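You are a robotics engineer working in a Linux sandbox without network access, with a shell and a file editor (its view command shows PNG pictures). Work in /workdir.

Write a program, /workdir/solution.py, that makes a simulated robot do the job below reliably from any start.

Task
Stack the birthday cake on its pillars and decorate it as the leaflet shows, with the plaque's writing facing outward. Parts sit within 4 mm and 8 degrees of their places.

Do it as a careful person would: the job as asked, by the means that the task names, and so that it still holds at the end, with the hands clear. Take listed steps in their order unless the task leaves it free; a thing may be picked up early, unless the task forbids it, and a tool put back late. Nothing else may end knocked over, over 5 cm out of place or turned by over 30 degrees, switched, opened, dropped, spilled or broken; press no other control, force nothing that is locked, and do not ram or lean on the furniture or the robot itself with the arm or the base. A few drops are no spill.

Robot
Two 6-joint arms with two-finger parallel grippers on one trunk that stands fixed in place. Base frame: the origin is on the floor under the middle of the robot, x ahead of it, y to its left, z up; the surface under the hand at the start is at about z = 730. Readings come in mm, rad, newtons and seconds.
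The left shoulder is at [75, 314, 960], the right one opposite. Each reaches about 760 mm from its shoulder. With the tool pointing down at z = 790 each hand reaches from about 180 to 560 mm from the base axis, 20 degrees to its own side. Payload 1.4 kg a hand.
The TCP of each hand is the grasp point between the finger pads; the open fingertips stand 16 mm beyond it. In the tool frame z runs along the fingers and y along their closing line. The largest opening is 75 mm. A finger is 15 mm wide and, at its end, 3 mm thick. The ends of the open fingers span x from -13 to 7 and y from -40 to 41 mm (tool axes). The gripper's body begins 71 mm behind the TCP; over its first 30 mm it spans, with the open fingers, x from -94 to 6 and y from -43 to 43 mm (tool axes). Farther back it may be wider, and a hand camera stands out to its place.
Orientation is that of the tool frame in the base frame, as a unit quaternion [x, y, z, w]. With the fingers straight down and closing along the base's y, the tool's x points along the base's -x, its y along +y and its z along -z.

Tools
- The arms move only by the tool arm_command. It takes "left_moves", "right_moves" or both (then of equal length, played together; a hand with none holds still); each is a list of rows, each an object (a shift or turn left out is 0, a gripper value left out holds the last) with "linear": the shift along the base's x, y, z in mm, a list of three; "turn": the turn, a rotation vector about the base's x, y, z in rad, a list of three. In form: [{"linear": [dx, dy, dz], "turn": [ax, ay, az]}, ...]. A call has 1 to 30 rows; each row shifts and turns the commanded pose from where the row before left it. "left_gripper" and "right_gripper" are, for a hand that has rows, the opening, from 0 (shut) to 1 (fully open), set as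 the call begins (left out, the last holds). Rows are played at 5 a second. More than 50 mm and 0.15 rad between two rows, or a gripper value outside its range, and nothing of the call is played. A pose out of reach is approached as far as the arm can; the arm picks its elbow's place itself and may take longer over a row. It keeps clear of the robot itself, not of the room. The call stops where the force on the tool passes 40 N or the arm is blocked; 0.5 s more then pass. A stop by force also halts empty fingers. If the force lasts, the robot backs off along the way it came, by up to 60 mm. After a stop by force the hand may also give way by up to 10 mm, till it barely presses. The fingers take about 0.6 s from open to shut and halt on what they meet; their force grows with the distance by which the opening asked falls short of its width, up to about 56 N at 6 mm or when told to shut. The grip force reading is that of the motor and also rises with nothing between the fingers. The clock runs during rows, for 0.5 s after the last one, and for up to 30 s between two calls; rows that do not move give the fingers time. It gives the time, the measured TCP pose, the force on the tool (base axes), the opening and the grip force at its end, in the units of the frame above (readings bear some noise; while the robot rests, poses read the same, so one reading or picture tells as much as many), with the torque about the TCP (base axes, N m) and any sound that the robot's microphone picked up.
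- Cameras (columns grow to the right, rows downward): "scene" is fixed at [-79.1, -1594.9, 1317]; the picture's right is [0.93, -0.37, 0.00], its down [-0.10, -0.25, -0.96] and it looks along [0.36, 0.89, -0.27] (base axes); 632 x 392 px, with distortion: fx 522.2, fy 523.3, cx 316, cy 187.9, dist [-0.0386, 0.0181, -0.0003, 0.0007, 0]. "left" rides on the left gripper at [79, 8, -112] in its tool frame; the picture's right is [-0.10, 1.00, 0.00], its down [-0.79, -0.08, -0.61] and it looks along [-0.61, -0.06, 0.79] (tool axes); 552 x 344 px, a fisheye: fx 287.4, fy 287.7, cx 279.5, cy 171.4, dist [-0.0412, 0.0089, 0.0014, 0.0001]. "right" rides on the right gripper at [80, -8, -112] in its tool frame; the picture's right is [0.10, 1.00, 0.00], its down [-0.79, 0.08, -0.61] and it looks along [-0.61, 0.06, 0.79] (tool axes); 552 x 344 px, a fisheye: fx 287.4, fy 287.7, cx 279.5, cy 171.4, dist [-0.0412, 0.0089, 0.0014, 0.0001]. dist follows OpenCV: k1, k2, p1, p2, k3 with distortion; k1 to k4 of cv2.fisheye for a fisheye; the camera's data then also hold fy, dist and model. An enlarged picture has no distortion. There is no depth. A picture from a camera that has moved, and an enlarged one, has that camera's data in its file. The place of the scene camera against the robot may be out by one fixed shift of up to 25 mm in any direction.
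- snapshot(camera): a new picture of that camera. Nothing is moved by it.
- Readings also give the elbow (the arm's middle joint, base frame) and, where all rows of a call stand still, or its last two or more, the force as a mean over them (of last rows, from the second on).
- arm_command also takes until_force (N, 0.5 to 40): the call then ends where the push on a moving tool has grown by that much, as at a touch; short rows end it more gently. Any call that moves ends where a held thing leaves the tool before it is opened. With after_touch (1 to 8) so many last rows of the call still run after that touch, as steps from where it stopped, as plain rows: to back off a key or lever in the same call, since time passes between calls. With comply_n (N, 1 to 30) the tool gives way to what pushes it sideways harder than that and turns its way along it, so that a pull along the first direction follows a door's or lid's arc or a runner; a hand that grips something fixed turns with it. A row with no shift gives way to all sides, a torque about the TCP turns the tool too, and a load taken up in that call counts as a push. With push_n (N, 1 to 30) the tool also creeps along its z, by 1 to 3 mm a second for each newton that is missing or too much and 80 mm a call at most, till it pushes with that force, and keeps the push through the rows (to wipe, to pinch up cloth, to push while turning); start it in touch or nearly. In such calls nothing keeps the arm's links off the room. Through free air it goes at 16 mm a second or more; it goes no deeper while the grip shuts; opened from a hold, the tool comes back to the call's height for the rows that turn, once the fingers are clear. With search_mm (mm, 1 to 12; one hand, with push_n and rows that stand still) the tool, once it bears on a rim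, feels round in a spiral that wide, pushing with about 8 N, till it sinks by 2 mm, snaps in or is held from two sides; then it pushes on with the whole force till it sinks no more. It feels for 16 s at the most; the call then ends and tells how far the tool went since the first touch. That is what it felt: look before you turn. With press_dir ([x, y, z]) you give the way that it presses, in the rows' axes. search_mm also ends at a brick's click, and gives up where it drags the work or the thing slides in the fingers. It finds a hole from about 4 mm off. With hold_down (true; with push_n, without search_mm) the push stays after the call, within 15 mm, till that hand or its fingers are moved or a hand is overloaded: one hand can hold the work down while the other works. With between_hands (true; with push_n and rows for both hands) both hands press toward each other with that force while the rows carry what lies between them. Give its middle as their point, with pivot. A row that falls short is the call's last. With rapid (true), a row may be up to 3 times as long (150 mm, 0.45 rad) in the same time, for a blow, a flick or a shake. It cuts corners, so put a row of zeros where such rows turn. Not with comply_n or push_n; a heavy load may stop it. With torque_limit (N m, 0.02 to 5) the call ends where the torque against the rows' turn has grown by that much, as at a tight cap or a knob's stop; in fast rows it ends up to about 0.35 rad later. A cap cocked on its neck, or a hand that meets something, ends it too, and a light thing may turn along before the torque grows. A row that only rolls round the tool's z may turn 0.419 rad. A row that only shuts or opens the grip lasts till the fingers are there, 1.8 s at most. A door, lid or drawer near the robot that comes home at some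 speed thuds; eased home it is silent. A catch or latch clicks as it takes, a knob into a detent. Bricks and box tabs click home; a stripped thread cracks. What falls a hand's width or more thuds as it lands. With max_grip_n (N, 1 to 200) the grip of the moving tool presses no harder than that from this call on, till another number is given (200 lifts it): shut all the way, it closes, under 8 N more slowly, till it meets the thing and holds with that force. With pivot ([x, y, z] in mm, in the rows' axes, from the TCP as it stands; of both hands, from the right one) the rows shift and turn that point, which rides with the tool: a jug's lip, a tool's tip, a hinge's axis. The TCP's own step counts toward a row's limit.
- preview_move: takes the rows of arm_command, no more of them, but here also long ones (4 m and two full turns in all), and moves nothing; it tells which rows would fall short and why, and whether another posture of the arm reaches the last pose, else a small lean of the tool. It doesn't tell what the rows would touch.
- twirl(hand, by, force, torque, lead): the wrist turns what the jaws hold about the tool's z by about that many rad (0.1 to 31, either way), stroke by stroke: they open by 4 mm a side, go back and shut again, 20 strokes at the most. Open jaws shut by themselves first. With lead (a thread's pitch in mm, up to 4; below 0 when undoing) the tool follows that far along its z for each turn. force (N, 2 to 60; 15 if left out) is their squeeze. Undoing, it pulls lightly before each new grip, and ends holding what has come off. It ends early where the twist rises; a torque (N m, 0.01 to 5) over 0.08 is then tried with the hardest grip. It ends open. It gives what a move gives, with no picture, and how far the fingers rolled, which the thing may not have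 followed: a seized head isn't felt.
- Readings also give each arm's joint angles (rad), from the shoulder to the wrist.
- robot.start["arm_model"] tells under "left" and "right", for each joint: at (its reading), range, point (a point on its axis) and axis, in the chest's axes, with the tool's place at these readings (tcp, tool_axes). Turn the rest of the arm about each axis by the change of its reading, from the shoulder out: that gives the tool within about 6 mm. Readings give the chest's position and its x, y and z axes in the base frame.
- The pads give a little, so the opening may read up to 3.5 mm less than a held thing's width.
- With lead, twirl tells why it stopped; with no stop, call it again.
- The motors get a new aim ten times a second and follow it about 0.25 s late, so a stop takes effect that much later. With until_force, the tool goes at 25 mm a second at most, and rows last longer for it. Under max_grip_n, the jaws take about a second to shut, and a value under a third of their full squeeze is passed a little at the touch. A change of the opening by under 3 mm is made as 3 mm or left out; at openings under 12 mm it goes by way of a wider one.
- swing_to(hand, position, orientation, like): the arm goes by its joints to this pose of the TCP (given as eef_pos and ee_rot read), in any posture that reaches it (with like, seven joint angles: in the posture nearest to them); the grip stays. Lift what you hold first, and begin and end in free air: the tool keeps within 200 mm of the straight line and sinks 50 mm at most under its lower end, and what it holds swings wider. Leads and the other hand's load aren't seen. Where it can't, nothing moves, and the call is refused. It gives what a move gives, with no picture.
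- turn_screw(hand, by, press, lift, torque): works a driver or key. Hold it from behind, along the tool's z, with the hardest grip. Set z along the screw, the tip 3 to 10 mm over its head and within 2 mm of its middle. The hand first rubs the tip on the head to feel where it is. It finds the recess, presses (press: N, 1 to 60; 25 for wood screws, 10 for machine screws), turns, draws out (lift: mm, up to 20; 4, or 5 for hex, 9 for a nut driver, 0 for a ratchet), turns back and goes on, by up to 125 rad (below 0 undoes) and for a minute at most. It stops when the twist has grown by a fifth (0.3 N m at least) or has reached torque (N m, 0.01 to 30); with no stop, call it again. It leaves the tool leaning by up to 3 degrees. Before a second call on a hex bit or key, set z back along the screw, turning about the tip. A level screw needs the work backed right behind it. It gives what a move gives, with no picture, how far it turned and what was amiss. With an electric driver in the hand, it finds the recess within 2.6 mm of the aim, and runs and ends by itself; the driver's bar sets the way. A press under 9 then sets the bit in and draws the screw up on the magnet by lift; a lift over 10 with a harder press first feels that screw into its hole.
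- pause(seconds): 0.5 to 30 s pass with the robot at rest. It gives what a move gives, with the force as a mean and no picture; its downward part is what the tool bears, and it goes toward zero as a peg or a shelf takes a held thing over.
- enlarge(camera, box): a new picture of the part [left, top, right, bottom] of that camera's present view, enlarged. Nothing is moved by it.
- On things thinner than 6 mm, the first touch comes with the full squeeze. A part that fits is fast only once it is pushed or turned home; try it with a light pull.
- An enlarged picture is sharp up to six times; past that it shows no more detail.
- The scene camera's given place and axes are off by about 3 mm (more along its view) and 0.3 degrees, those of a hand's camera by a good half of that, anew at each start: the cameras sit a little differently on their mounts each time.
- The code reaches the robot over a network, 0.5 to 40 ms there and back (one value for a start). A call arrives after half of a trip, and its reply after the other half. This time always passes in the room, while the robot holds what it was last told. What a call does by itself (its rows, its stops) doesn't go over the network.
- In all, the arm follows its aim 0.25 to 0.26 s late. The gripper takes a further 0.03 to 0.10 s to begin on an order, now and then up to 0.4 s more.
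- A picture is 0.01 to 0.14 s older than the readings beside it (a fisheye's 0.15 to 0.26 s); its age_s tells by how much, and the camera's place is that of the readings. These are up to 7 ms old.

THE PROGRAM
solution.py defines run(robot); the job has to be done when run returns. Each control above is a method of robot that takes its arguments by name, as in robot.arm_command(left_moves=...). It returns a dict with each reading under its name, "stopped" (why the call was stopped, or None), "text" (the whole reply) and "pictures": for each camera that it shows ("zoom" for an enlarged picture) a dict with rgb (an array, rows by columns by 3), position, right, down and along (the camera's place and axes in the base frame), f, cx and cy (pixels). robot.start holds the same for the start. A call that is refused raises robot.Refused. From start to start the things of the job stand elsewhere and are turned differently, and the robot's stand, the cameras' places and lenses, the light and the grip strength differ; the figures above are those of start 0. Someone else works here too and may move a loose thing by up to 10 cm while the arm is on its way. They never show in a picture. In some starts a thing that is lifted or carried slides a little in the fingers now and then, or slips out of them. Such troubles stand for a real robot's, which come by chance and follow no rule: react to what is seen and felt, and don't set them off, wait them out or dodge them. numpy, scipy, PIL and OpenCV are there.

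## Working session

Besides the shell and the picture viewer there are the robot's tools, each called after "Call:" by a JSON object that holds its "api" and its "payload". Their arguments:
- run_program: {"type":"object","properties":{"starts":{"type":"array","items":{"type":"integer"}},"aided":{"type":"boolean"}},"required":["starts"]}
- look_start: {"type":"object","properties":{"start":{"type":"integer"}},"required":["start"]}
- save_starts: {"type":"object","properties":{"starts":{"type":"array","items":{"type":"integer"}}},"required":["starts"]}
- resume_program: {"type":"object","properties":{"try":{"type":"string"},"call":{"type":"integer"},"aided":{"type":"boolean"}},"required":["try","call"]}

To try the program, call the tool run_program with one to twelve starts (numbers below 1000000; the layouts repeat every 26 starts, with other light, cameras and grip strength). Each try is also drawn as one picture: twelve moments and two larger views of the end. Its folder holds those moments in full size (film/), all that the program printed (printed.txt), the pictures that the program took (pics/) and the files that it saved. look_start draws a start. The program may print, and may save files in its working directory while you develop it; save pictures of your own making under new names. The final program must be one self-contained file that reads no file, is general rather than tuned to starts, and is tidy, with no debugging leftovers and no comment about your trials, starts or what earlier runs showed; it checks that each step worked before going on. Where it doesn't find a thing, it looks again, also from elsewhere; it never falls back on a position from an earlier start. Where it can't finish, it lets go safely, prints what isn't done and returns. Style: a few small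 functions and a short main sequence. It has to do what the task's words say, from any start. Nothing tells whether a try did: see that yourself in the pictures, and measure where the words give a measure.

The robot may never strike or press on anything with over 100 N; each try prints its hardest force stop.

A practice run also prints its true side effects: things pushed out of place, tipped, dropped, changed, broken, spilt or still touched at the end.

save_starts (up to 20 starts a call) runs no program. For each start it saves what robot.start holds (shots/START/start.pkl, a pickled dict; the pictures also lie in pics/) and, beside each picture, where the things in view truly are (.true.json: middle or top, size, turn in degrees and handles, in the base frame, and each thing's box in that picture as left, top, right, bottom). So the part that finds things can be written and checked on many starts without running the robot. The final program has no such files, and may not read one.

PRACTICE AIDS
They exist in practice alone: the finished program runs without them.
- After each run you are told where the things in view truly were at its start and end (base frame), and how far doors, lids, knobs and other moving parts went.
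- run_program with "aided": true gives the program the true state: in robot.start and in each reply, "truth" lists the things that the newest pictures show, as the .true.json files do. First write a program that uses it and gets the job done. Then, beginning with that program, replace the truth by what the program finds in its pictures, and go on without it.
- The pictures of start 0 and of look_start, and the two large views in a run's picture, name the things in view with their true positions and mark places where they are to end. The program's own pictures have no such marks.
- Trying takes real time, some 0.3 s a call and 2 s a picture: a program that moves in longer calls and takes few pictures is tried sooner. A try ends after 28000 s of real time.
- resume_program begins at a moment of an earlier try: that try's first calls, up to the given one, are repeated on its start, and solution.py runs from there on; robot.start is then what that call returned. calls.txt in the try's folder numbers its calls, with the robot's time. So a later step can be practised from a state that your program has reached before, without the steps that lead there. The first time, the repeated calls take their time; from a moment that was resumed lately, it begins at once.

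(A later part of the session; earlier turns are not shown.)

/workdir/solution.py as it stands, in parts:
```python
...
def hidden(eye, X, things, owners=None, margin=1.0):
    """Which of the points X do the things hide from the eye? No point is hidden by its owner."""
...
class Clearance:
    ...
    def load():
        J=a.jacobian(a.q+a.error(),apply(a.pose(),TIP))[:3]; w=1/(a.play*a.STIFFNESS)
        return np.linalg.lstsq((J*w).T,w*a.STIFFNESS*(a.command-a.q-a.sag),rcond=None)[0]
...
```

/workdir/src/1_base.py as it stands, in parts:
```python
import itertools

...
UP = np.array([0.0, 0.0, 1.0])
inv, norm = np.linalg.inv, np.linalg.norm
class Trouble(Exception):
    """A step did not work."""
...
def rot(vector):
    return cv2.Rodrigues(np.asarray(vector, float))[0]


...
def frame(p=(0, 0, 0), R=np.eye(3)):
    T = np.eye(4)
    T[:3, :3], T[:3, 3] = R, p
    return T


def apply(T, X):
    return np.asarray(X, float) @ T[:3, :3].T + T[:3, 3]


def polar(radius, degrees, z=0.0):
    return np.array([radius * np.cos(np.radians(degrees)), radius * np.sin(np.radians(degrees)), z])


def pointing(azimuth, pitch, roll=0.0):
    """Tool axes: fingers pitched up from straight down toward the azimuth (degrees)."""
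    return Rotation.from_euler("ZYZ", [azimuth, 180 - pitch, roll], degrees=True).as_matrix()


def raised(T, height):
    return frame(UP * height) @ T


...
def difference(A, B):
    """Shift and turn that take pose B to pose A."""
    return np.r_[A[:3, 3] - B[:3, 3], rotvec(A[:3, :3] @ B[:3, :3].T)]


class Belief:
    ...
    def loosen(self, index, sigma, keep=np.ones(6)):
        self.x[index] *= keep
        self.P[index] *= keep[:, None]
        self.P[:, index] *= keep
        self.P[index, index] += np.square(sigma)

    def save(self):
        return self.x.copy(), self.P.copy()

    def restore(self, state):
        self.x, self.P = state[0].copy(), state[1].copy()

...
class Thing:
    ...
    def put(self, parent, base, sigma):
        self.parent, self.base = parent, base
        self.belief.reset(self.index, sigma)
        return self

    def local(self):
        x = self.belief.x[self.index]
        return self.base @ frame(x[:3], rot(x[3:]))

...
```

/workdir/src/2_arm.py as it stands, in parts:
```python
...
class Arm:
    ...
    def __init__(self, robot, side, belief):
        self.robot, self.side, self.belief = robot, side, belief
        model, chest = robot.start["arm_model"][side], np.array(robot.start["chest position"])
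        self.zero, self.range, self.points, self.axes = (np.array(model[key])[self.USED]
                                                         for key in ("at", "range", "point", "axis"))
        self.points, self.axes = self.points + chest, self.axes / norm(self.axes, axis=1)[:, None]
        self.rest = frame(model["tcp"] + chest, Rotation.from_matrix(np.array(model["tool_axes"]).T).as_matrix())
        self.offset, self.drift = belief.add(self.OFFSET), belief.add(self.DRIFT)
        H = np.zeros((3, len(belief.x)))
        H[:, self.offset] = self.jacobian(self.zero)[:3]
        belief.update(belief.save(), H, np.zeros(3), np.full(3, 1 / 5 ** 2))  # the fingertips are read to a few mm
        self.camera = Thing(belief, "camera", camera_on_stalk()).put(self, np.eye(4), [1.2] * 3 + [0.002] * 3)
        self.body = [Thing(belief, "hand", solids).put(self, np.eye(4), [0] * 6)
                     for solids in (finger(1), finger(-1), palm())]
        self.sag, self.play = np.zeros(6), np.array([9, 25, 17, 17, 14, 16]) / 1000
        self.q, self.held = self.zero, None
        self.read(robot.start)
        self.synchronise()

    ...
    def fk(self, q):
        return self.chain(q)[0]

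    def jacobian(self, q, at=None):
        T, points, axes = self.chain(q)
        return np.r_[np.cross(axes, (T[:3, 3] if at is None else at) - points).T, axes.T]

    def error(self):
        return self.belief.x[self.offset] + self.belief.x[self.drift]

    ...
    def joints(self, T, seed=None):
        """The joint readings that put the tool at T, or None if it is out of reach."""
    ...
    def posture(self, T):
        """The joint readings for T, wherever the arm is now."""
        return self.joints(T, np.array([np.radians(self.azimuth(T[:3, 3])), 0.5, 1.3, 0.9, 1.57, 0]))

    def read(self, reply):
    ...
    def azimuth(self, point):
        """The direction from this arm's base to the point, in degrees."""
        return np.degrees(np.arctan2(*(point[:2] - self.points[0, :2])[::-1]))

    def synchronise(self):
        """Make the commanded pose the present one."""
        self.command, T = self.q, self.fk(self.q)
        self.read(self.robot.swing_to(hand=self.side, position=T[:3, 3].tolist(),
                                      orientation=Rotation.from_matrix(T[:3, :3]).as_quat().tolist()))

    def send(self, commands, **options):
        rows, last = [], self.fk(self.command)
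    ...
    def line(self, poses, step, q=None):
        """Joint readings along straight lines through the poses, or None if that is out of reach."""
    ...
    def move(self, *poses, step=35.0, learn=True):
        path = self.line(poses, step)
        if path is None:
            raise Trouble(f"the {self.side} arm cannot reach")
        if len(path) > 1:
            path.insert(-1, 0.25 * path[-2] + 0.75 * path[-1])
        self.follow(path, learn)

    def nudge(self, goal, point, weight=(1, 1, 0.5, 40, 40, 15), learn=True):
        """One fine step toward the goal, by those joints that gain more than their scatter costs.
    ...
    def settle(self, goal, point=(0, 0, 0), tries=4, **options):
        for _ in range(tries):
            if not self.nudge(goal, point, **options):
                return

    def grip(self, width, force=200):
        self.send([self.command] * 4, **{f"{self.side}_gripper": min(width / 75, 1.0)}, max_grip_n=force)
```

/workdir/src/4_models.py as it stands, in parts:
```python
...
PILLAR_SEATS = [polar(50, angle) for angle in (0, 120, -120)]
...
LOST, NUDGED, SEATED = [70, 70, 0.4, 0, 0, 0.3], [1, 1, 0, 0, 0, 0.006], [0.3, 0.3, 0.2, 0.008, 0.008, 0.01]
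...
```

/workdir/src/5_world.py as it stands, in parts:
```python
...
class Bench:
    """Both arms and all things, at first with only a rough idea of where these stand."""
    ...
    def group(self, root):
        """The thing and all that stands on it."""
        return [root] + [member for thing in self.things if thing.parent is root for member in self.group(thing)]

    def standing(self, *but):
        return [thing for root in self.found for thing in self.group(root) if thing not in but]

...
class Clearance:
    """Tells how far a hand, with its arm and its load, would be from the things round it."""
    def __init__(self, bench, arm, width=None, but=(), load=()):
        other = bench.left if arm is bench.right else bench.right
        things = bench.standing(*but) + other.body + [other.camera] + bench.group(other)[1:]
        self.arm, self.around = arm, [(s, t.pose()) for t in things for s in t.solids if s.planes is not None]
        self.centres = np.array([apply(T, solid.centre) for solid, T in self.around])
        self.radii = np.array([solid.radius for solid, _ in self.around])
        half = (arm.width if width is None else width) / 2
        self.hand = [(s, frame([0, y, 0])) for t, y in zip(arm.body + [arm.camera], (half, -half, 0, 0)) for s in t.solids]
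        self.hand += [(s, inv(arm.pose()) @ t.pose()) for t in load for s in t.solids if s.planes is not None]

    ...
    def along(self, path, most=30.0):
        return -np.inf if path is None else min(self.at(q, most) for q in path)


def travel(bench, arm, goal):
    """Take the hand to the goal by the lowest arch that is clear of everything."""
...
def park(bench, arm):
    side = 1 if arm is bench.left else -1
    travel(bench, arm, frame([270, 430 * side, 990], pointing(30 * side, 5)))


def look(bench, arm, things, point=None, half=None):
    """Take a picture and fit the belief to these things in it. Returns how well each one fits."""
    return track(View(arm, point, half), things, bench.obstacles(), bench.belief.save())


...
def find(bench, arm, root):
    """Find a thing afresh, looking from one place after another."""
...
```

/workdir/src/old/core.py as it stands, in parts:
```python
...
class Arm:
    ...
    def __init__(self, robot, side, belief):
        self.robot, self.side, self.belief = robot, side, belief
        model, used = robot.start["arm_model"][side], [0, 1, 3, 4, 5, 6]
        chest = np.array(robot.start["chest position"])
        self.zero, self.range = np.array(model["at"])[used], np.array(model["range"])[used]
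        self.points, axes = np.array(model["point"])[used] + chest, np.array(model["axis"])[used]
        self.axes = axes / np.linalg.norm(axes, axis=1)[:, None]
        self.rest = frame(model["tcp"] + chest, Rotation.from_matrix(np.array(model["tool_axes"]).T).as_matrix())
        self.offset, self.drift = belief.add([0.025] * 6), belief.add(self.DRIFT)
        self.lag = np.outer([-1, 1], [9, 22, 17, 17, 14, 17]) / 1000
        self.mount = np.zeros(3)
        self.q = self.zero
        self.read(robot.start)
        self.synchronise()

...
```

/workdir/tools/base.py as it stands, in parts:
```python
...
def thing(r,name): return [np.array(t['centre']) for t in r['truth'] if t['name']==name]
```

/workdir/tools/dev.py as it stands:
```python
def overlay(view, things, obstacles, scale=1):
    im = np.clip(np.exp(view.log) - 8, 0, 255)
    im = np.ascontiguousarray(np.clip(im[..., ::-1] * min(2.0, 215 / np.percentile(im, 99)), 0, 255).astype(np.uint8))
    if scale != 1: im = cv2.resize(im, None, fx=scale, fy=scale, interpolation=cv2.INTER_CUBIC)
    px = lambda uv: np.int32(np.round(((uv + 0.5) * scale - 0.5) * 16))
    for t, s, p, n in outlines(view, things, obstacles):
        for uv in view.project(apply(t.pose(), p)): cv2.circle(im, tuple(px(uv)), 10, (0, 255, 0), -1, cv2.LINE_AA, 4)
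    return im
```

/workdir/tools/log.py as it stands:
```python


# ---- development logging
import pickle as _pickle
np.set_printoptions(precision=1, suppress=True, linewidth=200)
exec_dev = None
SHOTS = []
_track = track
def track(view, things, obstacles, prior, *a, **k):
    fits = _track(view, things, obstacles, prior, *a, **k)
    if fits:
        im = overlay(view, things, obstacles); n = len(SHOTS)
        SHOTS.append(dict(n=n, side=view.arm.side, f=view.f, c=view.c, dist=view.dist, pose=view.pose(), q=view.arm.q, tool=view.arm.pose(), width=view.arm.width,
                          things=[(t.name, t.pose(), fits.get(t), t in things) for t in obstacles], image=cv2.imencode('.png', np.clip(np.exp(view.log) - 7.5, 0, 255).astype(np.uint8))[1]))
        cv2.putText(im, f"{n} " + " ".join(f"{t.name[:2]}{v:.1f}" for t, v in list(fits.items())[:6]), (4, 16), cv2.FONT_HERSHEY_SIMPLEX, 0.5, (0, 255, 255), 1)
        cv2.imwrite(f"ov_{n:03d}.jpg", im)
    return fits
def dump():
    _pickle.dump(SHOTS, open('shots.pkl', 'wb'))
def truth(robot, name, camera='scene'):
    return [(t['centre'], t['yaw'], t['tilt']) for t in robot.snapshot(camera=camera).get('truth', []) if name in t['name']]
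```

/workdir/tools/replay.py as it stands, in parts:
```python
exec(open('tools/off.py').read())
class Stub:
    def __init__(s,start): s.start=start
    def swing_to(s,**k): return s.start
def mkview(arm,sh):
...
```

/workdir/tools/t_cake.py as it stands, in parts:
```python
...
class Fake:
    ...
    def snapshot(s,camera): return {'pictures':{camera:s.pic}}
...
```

Call:
{"api": "run_program", "payload": {"starts": [29,34], "aided": true}}

```text
start 29: the program crashed; ended at 48 s after 30 calls; force stops 0; side effects: cake low broken; cake low is still touched; picture: runs/017_start29/film.png
truly, at the start (base frame, mm): large cake tier middle [610.0, -39.0, 775.0], turned -87.0 degrees; small cake tier middle [564.0, -293.0, 807.0], turned -94.0 degrees; pink sugar rose middle [510.0, 382.0, 760.0], turned -91.0 degrees; yellow sugar rose middle [509.0, 330.0, 760.0], turned -91.0 degrees; pink sugar rose middle [507.0, 278.0, 760.0], turned -91.0 degrees; yellow sugar rose middle [506.0, 226.0, 760.0], turned -91.0 degrees; yellow sugar rose middle [505.0, 174.0, 760.0], turned -91.0 degrees; pink sugar rose middle [561.0, 380.0, 760.0], turned -91.0 degrees; yellow sugar rose middle [559.0, 328.0, 760.0], turned -91.0 degrees; pink sugar rose middle [558.0, 276.0, 760.0], turned -91.0 degrees; gold crown middle [557.0, 224.0, 765.0], turned -91.0 degrees; blue candle middle [556.0, 172.0, 782.0], turned -91.0 degrees; blue candle middle [612.0, 379.0, 782.0], turned -91.0 degrees; blue candle middle [610.0, 327.0, 782.0], turned -91.0 degrees; blue candle middle [609.0, 275.0, 782.0], turned -91.0 degrees; blue candle middle [608.0, 223.0, 782.0], turned -91.0 degrees
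truly, at the end (base frame, mm): large cake tier middle [610.0, -39.0, 774.0], turned -87.0 degrees; small cake tier middle [564.0, -293.0, 807.0], turned -94.0 degrees; pink sugar rose middle [510.0, 382.0, 760.0], turned -91.0 degrees; pink sugar rose middle [507.0, 278.0, 760.0], turned -91.0 degrees; yellow sugar rose middle [505.0, 174.0, 760.0], turned -91.0 degrees; pink sugar rose middle [561.0, 380.0, 760.0], turned -91.0 degrees; yellow sugar rose middle [559.0, 328.0, 760.0], turned -91.0 degrees; pink sugar rose middle [558.0, 276.0, 760.0], turned -91.0 degrees; gold crown middle [557.0, 224.0, 765.0], turned -91.0 degrees; blue candle middle [556.0, 172.0, 782.0], turned -91.0 degrees; blue candle middle [612.0, 379.0, 782.0], turned -91.0 degrees; blue candle middle [610.0, 327.0, 782.0], turned -91.0 degrees; blue candle middle [609.0, 275.0, 782.0], turned -91.0 degrees; blue candle middle [608.0, 223.0, 782.0], turned -91.0 degrees; blue candle middle [607.0, 171.0, 782.0], turned -91.0 degrees; chocolate plaque middle [349.0, -419.0, 792.0], turned -72.0 degrees
gap 15.564655295142451
dict_values([np.float64(0.7116564417177914)])
dict_values([np.float64(0.46808510638297873)])
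at [4.3 3.2 4. ] [-1.9 -0.9  3.5]
 F [-0. -0. -3.] err [3.9 4.1 4.2] [ 0.7 -1.4  0.7] load [-1.2 -0.7 -3.6] read [-0.4 -0.1  2.7] [([610.0, -39.0, 775.0], -87.0, 0)]
 F [-0. -0. -6.] err [2.6 4.1 2.7] [ 0.6 -1.1  0.9] load [-1.  -0.7 -6.3] read [1. 0. 5.] [([610.0, -39.0, 774.0], -87.0, 0)]
 F [-0. -0. -9.] err [1.9 2.8 1.7] [ 0.3 -0.8  0.8] load [-1.  -0.5 -9. ] read [0.1 0.3 7.7] [([610.0, -39.0, 774.0], -87.0, 0)]
 F [ -0.  -0. -12.] err [0.8 2.7 0.6] [ 0.  -0.3  0.9] load [ -0.4  -0.4 -12. ] read [1.8 0.8 9. ] [([610.0, -39.0, 774.0], -87.0, 0)]
Traceback (most recent call last):
  File "solution.py", line 822, in run
    d=step(T,-N*(u if push else UP))
  File "solution.py", line 816, in step
    a.send([c0+(c1-c0)*s for s in (1/3,2/3,1,1)])
    ~~~~~~^^^^^^^^^^^^^^^^^^^^^^^^^^^^^^^^^^^^^^^
  File "solution.py", line 291, in send
    raise Trouble(f"the {self.side} arm was stopped ({reply['stopped'] or 'out of reach'})")
<run_path>.Trouble: the right arm was stopped (stopped in row 4 (right hand): the arm was blocked (hand on something outside); the commanded pose is now the measured one)

start 34: the program ran to its end; ended at 59 s after 44 calls; force stops 0; side effects: none; picture: runs/017_start34/film.png
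truly, at the start (base frame, mm): large cake tier middle [590.0, -30.0, 775.0], turned -86.0 degrees; small cake tier middle [526.0, -300.0, 807.0], turned -88.0 degrees; pink sugar rose middle [482.0, 399.0, 760.0], turned -103.0 degrees; yellow sugar rose middle [471.0, 349.0, 760.0], turned -103.0 degrees; pink sugar rose middle [459.0, 298.0, 760.0], turned -103.0 degrees; yellow sugar rose middle [447.0, 247.0, 760.0], turned -103.0 degrees; yellow sugar rose middle [436.0, 197.0, 760.0], turned -103.0 degrees; pink sugar rose middle [532.0, 388.0, 760.0], turned -103.0 degrees; yellow sugar rose middle [520.0, 337.0, 760.0], turned -103.0 degrees; pink sugar rose middle [509.0, 287.0, 760.0], turned -103.0 degrees; gold crown middle [497.0, 236.0, 765.0], turned -103.0 degrees; blue candle middle [485.0, 185.0, 782.0], turned -103.0 degrees; blue candle middle [582.0, 376.0, 782.0], turned -103.0 degrees; blue candle middle [570.0, 326.0, 782.0], turned -103.0 degrees; blue candle middle [558.0, 275.0, 782.0], turned -103.0 degrees; blue candle middle [547.0, 224.0, 782.0], turned -103.0 degrees
truly, at the end (base frame, mm): large cake tier middle [597.0, -28.0, 775.0], turned -86.0 degrees; small cake tier middle [526.0, -300.0, 807.0], turned -88.0 degrees; pink sugar rose middle [482.0, 399.0, 760.0], turned -103.0 degrees; yellow sugar rose middle [471.0, 349.0, 760.0], turned -103.0 degrees; pink sugar rose middle [459.0, 298.0, 760.0], turned -103.0 degrees; yellow sugar rose middle [447.0, 247.0, 760.0], turned -103.0 degrees; yellow sugar rose middle [436.0, 197.0, 760.0], turned -103.0 degrees; pink sugar rose middle [532.0, 388.0, 760.0], turned -103.0 degrees; yellow sugar rose middle [520.0, 337.0, 760.0], turned -103.0 degrees; pink sugar rose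 middle [509.0, 287.0, 760.0], turned -103.0 degrees; gold crown middle [497.0, 236.0, 765.0], turned -103.0 degrees; blue candle middle [485.0, 185.0, 782.0], turned -103.0 degrees; blue candle middle [582.0, 376.0, 782.0], turned -103.0 degrees; blue candle middle [558.0, 275.0, 782.0], turned -103.0 degrees; blue candle middle [547.0, 224.0, 782.0], turned -103.0 degrees; blue candle middle [535.0, 174.0, 782.0], turned -103.0 degrees
gap 12.160532109072932
dict_values([np.float64(0.5704697986577181)])
dict_values([np.float64(0.48)])
at [-0.8 -0.3  0.7] [-1.2 -0.7  1.3]
 F [ 2.   0.3 -0. ] err [1.6 1.3 4. ] [ 1.2 -0.4  0.8] load [-1.5 -0.8  2.6] read [-2.  -1.4  1.3] [([590.0, -30.0, 775.0], -86.0, 0)]
 F [ 3.9  0.7 -0. ] err [2.6 0.3 4.4] [ 1.1 -0.5  0.6] load [ 0.1 -0.3  2.8] read [-3.8 -2.3 -0.1] [([590.0, -30.0, 775.0], -86.0, 0)]
 F [ 5.9  1.  -0. ] err [ 3.5 -0.3  5.4] [ 1.2 -0.8  0.2] load [2.4 0.3 2.4] read [-5.4 -1.5  0.2] [([590.0, -30.0, 775.0], -86.0, 0)]
 F [ 7.9  1.4 -0. ] err [ 4.2 -0.5  5.8] [ 1.2 -0.9  0.1] load [4.2 0.7 2.5] read [-7.6 -2.7 -0.1] [([590.0, -30.0, 775.0], -86.0, 0)]
 F [ 9.8  1.7 -0. ] err [ 4.6 -0.5  6.2] [ 1.2 -1.   0. ] load [6.1 1.1 2.5] read [-9.6 -3.8  0. ] [([590.0, -30.0, 775.0], -86.0, 0)]
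 F [11.8  2.1 -0. ] err [ 5.  -0.7  6.7] [ 1.2 -1.1 -0.1] load [8.  1.5 2.5] read [-10.5  -3.2  -0.7] [([590.0, -30.0, 775.0], -86.0, 0)]
 F [13.8  2.4 -0. ] err [ 5.8 -0.9  7. ] [ 1.2 -1.2 -0.2] load [9.7 1.9 2.7] read [-9.7 -3.4 -0.4] [([591.0, -30.0, 775.0], -86.0, 0)]
 F [16.7  3.  -0. ] err [32.  13.3 33.1] [ 5.4 -7.3 -1.3] load [6.4 1.  3.3] read [-8.4 -2.2 -0.3] [([597.0, -28.0, 775.0], -86.0, 0)]
 F [0. 0. 0.] err [-1.9  0.7 -1.6] [-0.1  0.4  0.2] load [ 0.9 -0.  -0.3] read [-1.3 -0.1 -0.2] [([597.0, -28.0, 775.0], -86.0, 0)]
[([597.0, -28.0, 775.0], -86.0, 0)]
```

```bash
cd /workdir
python3 - <<'EOF'
s=open('src/4_models.py').read()
s+='''

# How each part is held: grip height, opening, width between the pads, squeeze, length of its pin, hand pitches.
Hold = collections.namedtuple("Hold", "height opening width force pin pitches")
HOLDS = {"pillar": Hold(47, 45, 24.2, 25, 42, (25, 30, 20, 35, 40, 45, 50, 55)),
         "plaque": Hold(26, 72, 50.4, 15, 12, (25, 20, 30, 35, 40, 45)),
         "pink rose": Hold(17, 48, 30, 15, 23, (25, 20, 30, 15, 35)),
         "yellow rose": Hold(17, 48, 30, 15, 23, (25, 20, 30, 15, 35)),
         "crown": Hold(19, 46, 27.8, 15, 23, (30, 35, 25, 40, 45, 20)),
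         "candle": Hold(30, 24, 6.4, 25, 19, (30, 35, 25, 40, 45, 20))}
'''
open('src/4_models.py','w').write(s)
s=open('src/1_base.py').read()
s=s.replace("import itertools","import collections\nimport itertools")
open('src/1_base.py','w').write(s)
s=open('src/2_arm.py').read()
s=s.replace('''        self.command, T = self.q, self.fk(self.q)
        self.read(self.robot.swing_to(hand=self.side, position=T[:3, 3].tolist(),
                                      orientation=Rotation.from_matrix(T[:3, :3]).as_quat().tolist()))
''','''        self.command, T = self.q, self.fk(self.q)
        with contextlib.suppress(self.robot.Refused):
            self.read(self.robot.swing_to(hand=self.side, position=T[:3, 3].tolist(),
                                          orientation=Rotation.from_matrix(T[:3, :3]).as_quat().tolist()))
''')
s=s.replace('''    def grip(self''','''    def load(self, point):
        """The force with which the tool pushes at that point of it, told by how far the joints trail."""
        J = self.jacobian(self.q + self.error(), apply(self.pose(), point))[:3]
        return np.linalg.lstsq((J / self.STIFFNESS / self.play).T, (self.command - self.q - self.sag) / self.play)[0]

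    def strain(self, goal, point, force):
        """Aim at the goal with the joints led so far ahead that the tool exerts the force there."""
        q = self.joints(goal)
        if q is None:
            raise Trouble(f"the {self.side} arm cannot reach")
        J = self.jacobian(q + self.error(), apply(goal, point))[:3]
        self.send(np.linspace(self.command, q + self.sag + J.T @ force / self.STIFFNESS, 5)[1:])

    def grip(self''')
s=s.replace("self.q, self.held = self.zero, None","self.q = self.zero")
open('src/2_arm.py','w').write(s)
s=open('src/1_base.py').read()
s=s.replace("import collections\n","import collections\nimport contextlib\n")
open('src/1_base.py','w').write(s)
s=open('tools/replay.py').read()
s=s.replace("class Stub:\n","class Stub:\n    Refused=KeyError\n")
open('tools/replay.py','w').write(s)
EOF
cat > src/6_parts.py <<'EOF'


# ---------------------------------------------------------------- placing parts

def root_of(thing):
    return thing if thing.parent is None else root_of(thing.parent)


def watch(bench, arm, root, point, half):
    """Look at a thing and what stands on it, and at the hand's load. Returns how well each fits."""
    for part in bench.group(arm)[1:]:
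        bench.belief.loosen(part.index, [0.3, 0.1, 0.3, 0.004, 0.01, 0.004])
    return look(bench, arm, bench.group(root) + bench.group(arm)[1:], point, half)


def approach(bench, arm, thing, pose):
    """Go to pose(), a pose near the thing, and make sure that the thing still stands where it was."""
    root = root_of(thing)
    for _ in range(3):
        travel(bench, arm, pose())
        bench.belief.loosen(root.index, NUDGED)
        prior = bench.belief.save()
        fits = watch(bench, arm, root, thing.pose()[:3, 3], 110)
        if np.mean([fit for other, fit in fits.items() if root_of(other) is root] or [0]) > 0.45:
            return
        bench.belief.restore(prior)
        find(bench, arm, root)
    raise Trouble(f"the {thing.name} is not to be seen")


def rate(bench, arm, room, pose, rise, sights):
    """How good a tool pose is, from `rise` above it down to it: by its clearance and its view of the sights."""
    q = arm.posture(raised(pose, rise))
    path = None if q is None else arm.line([pose], 25, q)
    if path is None or min(q[2], path[-1][2]) < 0.55:
        return -np.inf
    eye = apply(pose, [80, 0, -112])
    blind = hidden(eye, np.array(sights), room.things, margin=3.0).sum()
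    turned = abs(path[-1][5]) + 2 * abs(path[-1][4] - np.pi / 2)
    return room.along([q] + path, 12.0) - 3 * blind - turned


def choose(bench, arm, part, support, seat):
    """The hand's pitch and its azimuths for taking the part and for setting it in."""
    hold = HOLDS[part.name]
    room, best = Clearance(bench, arm, hold.opening, but=[part]), (-np.inf,)
    for pitch in hold.pitches:
        ends = []
        for T in (part.pose(), support.pose() @ frame(seat)):
            point, yaw = T[:3, 3], np.degrees(np.arctan2(T[1, 0], T[0, 0]))
            azimuths = [yaw] if part is bench.plaque else arm.azimuth(point) + np.arange(-75, 76, 15)
            ends.append(max((rate(bench, arm, room, frame(point + UP * hold.height, pointing(azimuth, pitch)),
                                  hold.pin + 25, [point + UP * 4]), azimuth) for azimuth in azimuths))
        best = max(best, (min(ends[0][0], ends[1][0]), pitch, ends[0][1], ends[1][1]))
        if best[0] > 9:
            break
    print('  choose', part.name, np.round(best, 1))
    if best[0] < 0:
        raise Trouble(f"no way to bring the {part.name} to its place")
    return best[1:]


def grasp(bench, arm, part, azimuth, pitch, force):
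    """Shut the fingers on a standing part; from then on the part belongs to the hand."""
    hold, root = HOLDS[part.name], root_of(part)
    pose = lambda height: frame(apply(part.pose(), UP * hold.height) + UP * height, pointing(azimuth, pitch))
    top = max(solid.points[:, 2].max() for solid in part.solids) - hold.height + 22
    arm.grip(hold.opening)
    approach(bench, arm, part, lambda: pose(top + 25))
    arm.move(pose(top + 5), step=10)
    watch(bench, arm, root, pose(0)[:3, 3], 60)
    arm.settle(pose(top), tries=2)
    arm.move(pose(8), step=8)
    arm.nudge(pose(3), (0, 0, 0))
    watch(bench, arm, root, pose(0)[:3, 3], 50)
    arm.settle(pose(0), tries=3)
    print('  grasp err', difference(arm.pose(), pose(0))[:3])
    arm.grip(0, force)
    arm.grip(0, force)
    print('  width', arm.width)
    if abs(arm.width - hold.width) > 4:
        raise Trouble(f"the {part.name} is not in the fingers")
    on_tool = inv(arm.pose()) @ part.pose()
    on_tool[1, 3] -= apply(on_tool, UP * hold.height)[1]
    part.put(arm, on_tool, [0.7, 0.3, 0.7, 0.01, 0.02, 0.02])


def draw_out(arm, part):
    start, tip = arm.pose(), apply(part.local(), -UP * HOLDS[part.name].pin)
    arm.nudge(raised(start, 6), tip, learn=False)
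    arm.move(raised(start, HOLDS[part.name].pin + 4), step=4, learn=False)
    arm.move(raised(start, HOLDS[part.name].pin + 25), step=12)


def set_in(bench, arm, part, support, seat, azimuth):
    """Bring the held part over its hole, line its pin up and lower it until it sits."""
    pin, root = HOLDS[part.name].pin, root_of(support)
    place = lambda: support.pose() @ frame(seat)
    tip = lambda: apply(part.local(), -UP * pin)

    def pose(height):
        T = raised(place(), height) @ inv(part.local())
        turn = 0 if part is bench.plaque else np.radians(azimuth) - np.arctan2(-T[0, 1], T[1, 1]) * 1
        return raised(place(), height) @ frame(R=rot(UP * turn)) @ inv(part.local())

    def miss():
        return apply(inv(place()) @ part.pose(), -UP * pin)

    bench.belief.loosen(part.index, [1, 0.3, 1, 0.02, 0.05, 0.02])
    approach(bench, arm, support, lambda: pose(pin + 30))
    for _ in range(5):
        arm.move(pose(pin + 14), step=8)
        for height in (10, 6, 4, 3, 3, 3, 3):
            fits = watch(bench, arm, root, place()[:3, 3] + UP * 12, 45)
            print('   hover', miss(), round(fits.get(part, 0), 2), round(fits.get(support, 0), 2))
            if miss()[2] < 5.5 and norm(miss()[:2]) < 1.3:
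                break
            arm.nudge(pose(pin + height), tip())
        for depth in (2, 7):
            arm.nudge(pose(pin - depth), tip(), learn=False)
            print('   in', depth, miss())
        watch(bench, arm, root, place()[:3, 3] + UP * 12, 45)
        print('   seen', miss())
        if miss()[2] < -3:
            break
    else:
        raise Trouble(f"the {part.name} does not find its hole")
    for height in [*np.arange(pin - 15, 3, -8), 0, -2]:
        arm.nudge(pose(height), tip(), learn=False)
        print('   down', height, miss(), arm.load(tip()))
    watch(bench, arm, root, place()[:3, 3] + UP * 12, 45)
    print('   seated', miss() + UP * pin)


def let_go(bench, arm, part, support, seat):
    """Open the fingers, lift the hand off and check that the part sits in its place."""
    arm.strain(arm.pose(), np.zeros(3), np.zeros(3))
    arm.grip(HOLDS[part.name].opening)
    on_support = inv(support.pose()) @ part.pose()
    spin = np.arctan2(on_support[1, 0], on_support[0, 0]) * (part is not bench.plaque)
    part.put(support, frame(seat, rot(UP * spin)), [0.3, 0.3, 1.5, 0.015, 0.015, 0.02])
    top = max(solid.points[:, 2].max() for solid in part.solids) - HOLDS[part.name].height + 30
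    arm.move(raised(arm.pose(), top), step=8)
    fits = watch(bench, arm, root_of(support), apply(part.pose(), UP * 15), 60)
    print('  left', round(fits.get(part, 0), 2), bench.belief.x[part.index][:3], np.degrees(bench.belief.x[part.index][3:]))
EOF
python3 - <<'EOF'
s=open('/workdir/src/5_world.py').read()
s=s.replace('''        things = bench.standing(*but) + other.body + [other.camera] + bench.group(other)[1:]
        self.arm, self.around = arm, [(s, t.pose()) for t in things for s in t.solids if s.planes is not None]''','''        self.things = bench.standing(*but) + other.body + [other.camera] + bench.group(other)[1:]
        self.arm, self.around = arm, [(s, t.pose()) for t in self.things for s in t.solids if s.planes is not None]''')
open('/workdir/src/5_world.py','w').write(s)
s=open('/workdir/src/6_parts.py').read()
s=s.replace("np.arctan2(-T[0, 1], T[1, 1]) * 1","np.arctan2(-T[0, 1], T[1, 1])")
s=s.replace("    return thing if thing.parent is None else root_of(thing.parent)","    return root_of(thing.parent) if isinstance(thing.parent, Thing) else thing")
open('/workdir/src/6_parts.py','w').write(s)
EOF
cat > /tmp/drag.py <<'EOF'
def run(robot):
  try:
    bench=Bench(robot); L,R=bench.left,bench.right
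    park(bench,L)
    find(bench,R,bench.stand); find(bench,R,bench.cake); find(bench,R,bench.block)
    a=R; part=bench.pillars[0]; seat=PILLAR_SEATS[2]
    pitch,az0,az1=choose(bench,a,part,bench.cake,seat)
    grasp(bench,a,part,az0,pitch,25); draw_out(a,part); set_in(bench,a,part,bench.cake,seat,az1)
    a.grip(0,200); peg=apply(part.local(),-UP*20); T0=a.pose(); p0=apply(T0,peg); u=polar(1,185)
    for k in range(16):
        s=(apply(a.pose(),peg)-p0)@u
        if s>90: break
        F=a.load(peg); F[2]=-1; T=frame(u*(s+12))@T0; a.strain(T,peg,F); d=difference(a.pose()@frame(peg),T@frame(peg))
        print(' s',round(s),'err',d[:3],np.degrees(d[3:]),'load',a.load(peg),'read',a.force)
    print(truth(robot,'large','right'))
    a.strain(a.pose(),peg,np.zeros(3)); a.grip(45); a.move(raised(a.pose(),60),step=8); robot.snapshot(camera='right')
  finally: dump()
EOF
./build.sh tools/dev.py tools/log.py /tmp/drag.py; python3 -c "exec(open('solution.py').read())"
```

```text
(no output)
```

Call:
{"api": "run_program", "payload": {"starts": [30,33], "aided": true}}

```text
start 30: the program crashed; ended at 45 s after 27 calls; force stops 0; side effects: cake pillar1 is still touched; picture: runs/018_start30/film.png
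truly, at the start (base frame, mm): large cake tier middle [604.0, -46.0, 775.0], turned -89.0 degrees; small cake tier middle [551.0, -301.0, 807.0], turned -90.0 degrees; pink sugar rose middle [410.0, 340.0, 760.0], turned -72.0 degrees; yellow sugar rose middle [425.0, 290.0, 760.0], turned -72.0 degrees; pink sugar rose middle [441.0, 241.0, 760.0], turned -72.0 degrees; yellow sugar rose middle [457.0, 191.0, 760.0], turned -72.0 degrees; yellow sugar rose middle [473.0, 142.0, 760.0], turned -72.0 degrees; pink sugar rose middle [458.0, 356.0, 760.0], turned -72.0 degrees; yellow sugar rose middle [474.0, 306.0, 760.0], turned -72.0 degrees; pink sugar rose middle [490.0, 257.0, 760.0], turned -72.0 degrees; gold crown middle [506.0, 207.0, 765.0], turned -72.0 degrees; blue candle middle [522.0, 158.0, 782.0], turned -72.0 degrees; blue candle middle [507.0, 371.0, 782.0], turned -72.0 degrees; blue candle middle [523.0, 322.0, 782.0], turned -72.0 degrees; blue candle middle [539.0, 272.0, 782.0], turned -72.0 degrees; blue candle middle [554.0, 223.0, 782.0], turned -72.0 degrees
truly, at the end (base frame, mm): large cake tier middle [604.0, -46.0, 775.0], turned -89.0 degrees; small cake tier middle [551.0, -301.0, 807.0], turned -90.0 degrees; pink sugar rose middle [410.0, 340.0, 760.0], turned -72.0 degrees; yellow sugar rose middle [425.0, 290.0, 760.0], turned -72.0 degrees; pink sugar rose middle [441.0, 241.0, 760.0], turned -72.0 degrees; yellow sugar rose middle [457.0, 191.0, 760.0], turned -72.0 degrees; yellow sugar rose middle [473.0, 142.0, 760.0], turned -72.0 degrees; pink sugar rose middle [458.0, 356.0, 760.0], turned -72.0 degrees; yellow sugar rose middle [474.0, 306.0, 760.0], turned -72.0 degrees; pink sugar rose middle [490.0, 257.0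, 760.0], turned -72.0 degrees; gold crown middle [506.0, 207.0, 765.0], turned -72.0 degrees; blue candle middle [522.0, 158.0, 782.0], turned -72.0 degrees; blue candle middle [507.0, 371.0, 782.0], turned -72.0 degrees; blue candle middle [523.0, 322.0, 782.0], turned -72.0 degrees; blue candle middle [539.0, 272.0, 782.0], turned -72.0 degrees; blue candle middle [554.0, 223.0, 782.0], turned -72.0 degrees
  choose pillar [ 10.9  30.  -48.2  22.1]
  grasp err [ 0.2  0.1 -1.7]
  width 23.5
Traceback (most recent call last):
  File "solution.py", line 973, in run
    grasp(bench,a,part,az0,pitch,25); draw_out(a,part); set_in(bench,a,part,bench.cake,seat,az1)
                                                        ~~~~~~^^^^^^^^^^^^^^^^^^^^^^^^^^^^^^^^^^
  File "solution.py", line 901, in set_in
    approach(bench, arm, support, lambda: pose(pin + 30))
    ~~~~~~~~^^^^^^^^^^^^^^^^^^^^^^^^^^^^^^^^^^^^^^^^^^^^^
  File "solution.py", line 811, in approach
    travel(bench, arm, pose())
    ~~~~~~^^^^^^^^^^^^^^^^^^^^
  File "solution.py", line 732, in travel
    raise Trouble(f"the {arm.side} arm cannot reach")
<run_path>.Trouble: the right arm cannot reach

start 33: the program ran to its end; ended at 119 s after 90 calls; force stops 0; side effects: none; picture: runs/018_start33/film.png
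truly, at the start (base frame, mm): large cake tier middle [566.0, -34.0, 775.0], turned -84.0 degrees; small cake tier middle [550.0, -293.0, 807.0], turned -87.0 degrees; pink sugar rose middle [400.0, 349.0, 760.0], turned -62.0 degrees; yellow sugar rose middle [425.0, 304.0, 760.0], turned -62.0 degrees; pink sugar rose middle [449.0, 258.0, 760.0], turned -62.0 degrees; yellow sugar rose middle [474.0, 212.0, 760.0], turned -62.0 degrees; yellow sugar rose middle [499.0, 167.0, 760.0], turned -62.0 degrees; pink sugar rose middle [445.0, 374.0, 760.0], turned -62.0 degrees; yellow sugar rose middle [470.0, 328.0, 760.0], turned -62.0 degrees; pink sugar rose middle [494.0, 282.0, 760.0], turned -62.0 degrees; gold crown middle [519.0, 237.0, 765.0], turned -62.0 degrees; blue candle middle [544.0, 191.0, 782.0], turned -62.0 degrees; blue candle middle [490.0, 398.0, 782.0], turned -62.0 degrees; blue candle middle [514.0, 352.0, 782.0], turned -62.0 degrees; blue candle middle [539.0, 307.0, 782.0], turned -62.0 degrees; blue candle middle [564.0, 261.0, 782.0], turned -62.0 degrees
truly, at the end (base frame, mm): large cake tier middle [509.0, -56.0, 775.0], turned -94.0 degrees; small cake tier middle [550.0, -293.0, 807.0], turned -87.0 degrees; pink sugar rose middle [400.0, 349.0, 760.0], turned -62.0 degrees; yellow sugar rose middle [425.0, 304.0, 760.0], turned -62.0 degrees; pink sugar rose middle [449.0, 258.0, 760.0], turned -62.0 degrees; yellow sugar rose middle [474.0, 212.0, 760.0], turned -62.0 degrees; yellow sugar rose middle [499.0, 167.0, 760.0], turned -62.0 degrees; pink sugar rose middle [445.0, 374.0, 760.0], turned -62.0 degrees; yellow sugar rose middle [470.0, 328.0, 760.0], turned -62.0 degrees; pink sugar rose middle [494.0, 282.0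, 760.0], turned -62.0 degrees; gold crown middle [519.0, 237.0, 765.0], turned -62.0 degrees; blue candle middle [544.0, 191.0, 782.0], turned -62.0 degrees; blue candle middle [490.0, 398.0, 782.0], turned -62.0 degrees; blue candle middle [514.0, 352.0, 782.0], turned -62.0 degrees; blue candle middle [539.0, 307.0, 782.0], turned -62.0 degrees; blue candle middle [564.0, 261.0, 782.0], turned -62.0 degrees
  choose pillar [ 11.2  25.  -28.9  25.7]
  grasp err [ 2.9 -1.5 -0.5]
  width 22.3
   hover [ 2.3  2.3 19.8] 0.3 0.51
   hover [ 0.8 -0.4 10. ] 0.23 0.55
   hover [ 0.5 -0.4  9. ] 0.22 0.52
   hover [-3.5 -0.9 -2. ] 0.22 0.57
   hover [-3.2 -1.  -2.7] 0.24 0.63
   hover [-1.3 -0.9 -2.4] 0.19 0.68
   hover [4.3 1.6 9.6] 0.23 0.55
   in 2 [-1.2 -0.4 -0.5]
   in 7 [ 3.7  1.7 -1.5]
   seen [4.6 1.8 1.2]
   hover [-1.7 -1.5  9.7] 0.25 0.53
   hover [-1.7 -0.7  8. ] 0.24 0.55
   hover [1.5 1.1 9.3] 0.27 0.56
   hover [3.1 0.8 8.4] 0.3 0.53
   hover [ 1.8 -0.1  4.8] 0.19 0.57
   hover [ 0.3 -0.2  4.1] 0.26 0.53
   in 2 [-1.6 -0.2  0.4]
   in 7 [ 0.4 -0.4 -7. ]
   seen [-0.2 -0.5 -6.8]
   down 27 [ -0.6  -0.2 -17.1] [ 0.6  0.6 -2.5]
   down 19 [ -1.7  -0.7 -24.8] [ 0.7  0.6 -2.1]
   down 11 [ -1.4  -0.5 -30.7] [ 0.8  0.6 -2.2]
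   down 0 [ -0.9  -0.2 -37.4] [ 1.2  0.8 -3.5]
   down -2 [ -0.6  -0.1 -39.1] [ 1.6  1.  -4.5]
   seated [-1.6 -0.6  4.4]
 s 0 err [11.7  4.5 -3. ] [ 0.6 -1.3  0.3] load [ 1.3  0.9 -2.1] read [2.9 1.9 2.7]
 s 0 err [11.8  4.7 -3. ] [ 0.7 -1.6  0.4] load [ 0.2  0.4 -0.4] read [3.2 1.7 2.2]
 s 0 err [10.2  4.3 -2.7] [ 0.7 -1.5  0.3] load [-0.9 -0.1  0. ] read [ 2.2 -0.5  3. ]
 s 1 err [10.6  3.8 -3. ] [ 0.7 -1.4  0.3] load [-1.9 -0.6 -0.4] read [3.4 0.2 2.6]
 s 2 err [ 9.8  3.6 -2.8] [ 0.6 -1.3  0.3] load [-2.8 -1.  -0.6] read [6.9 3.2 1.9]
 s 4 err [ 9.7  3.2 -2.4] [ 0.7 -1.4  0.4] load [-3.9 -1.5 -0.1] read [4.1 1.3 1.8]
 s 6 err [10.4  3.2 -1.8] [ 0.7 -1.4  0.4] load [-4.7 -1.8 -0.8] read [8.7 3.5 1.6]
 s 8 err [11.4  3.2 -2. ] [ 0.8 -1.5  0.4] load [-5.8 -2.2 -0.4] read [9.9 3.9 0.9]
 s 8 err [11.   3.4 -2.2] [ 0.8 -1.4  0.4] load [-6.9 -2.7 -0.5] read [10.2  4.3  1.9]
 s 9 err [11.1  3.3 -2.6] [ 0.8 -1.4  0.4] load [-7.9 -3.1 -0.3] read [10.7  4.1  0.7]
 s 9 err [ 7.9  2.1 -2.9] [ 0.5 -1.1  0.5] load [-9.  -3.6  0.4] read [11.4  4.3  1.4]
 s 13 err [-4.6 -4.1 -3.1] [-0.5  1.3  0.5] load [-8.4 -3.2 -1.5] read [11.6  3.9  3.2]
 s 30 err [-9.3 -9.7 -3.5] [-1.2  2.5  0.5] load [-6.9 -2.1 -3.2] read [9.6 3.5 3.7]
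 s 52 err [ -3.9 -10.5  -3.4] [-1.3  1.9  0.5] load [-5.7 -0.7 -3.7] read [10.2  2.2  3.9]
 s 69 err [ 6.  -7.3 -3.1] [-0.8  0.1  0.3] load [-5.7  0.3 -2.1] read [8.4 0.5 1.6]
 s 76 err [12.2 -5.7 -3. ] [-0.4 -0.6 -0. ] load [-6.2  1.1 -2.1] read [12.5  0.   2.1]
[([509.0, -56.0, 775.0], -94.0, 0)]
```

```bash
cd /workdir; wc -l src/* tools/*; cat build.sh
```

```text
    168 src/1_base.py
    208 src/2_arm.py
    202 src/3_vision.py
     79 src/4_models.py
    134 src/5_world.py
    145 src/6_parts.py
      0 src/old
     57 tools/ba.py
     29 tools/base.py
      8 tools/dev.py
     39 tools/errm.py
     11 tools/hy.py
     35 tools/kin.py
      2 tools/last.sh
     21 tools/log.py
     13 tools/mont.py
     14 tools/off.py
     15 tools/plot.py
      8 tools/replay.py
     35 tools/shape.py
     29 tools/t_cake.py
     16 tools/tab.py
     51 tools/vis.py
   1319 total
#!/bin/bash
# build.sh [extra files]: joins the sources into solution.py
cat src/[1-9]_*.py "$@" > solution.pywc: src/old: Is a directory
```

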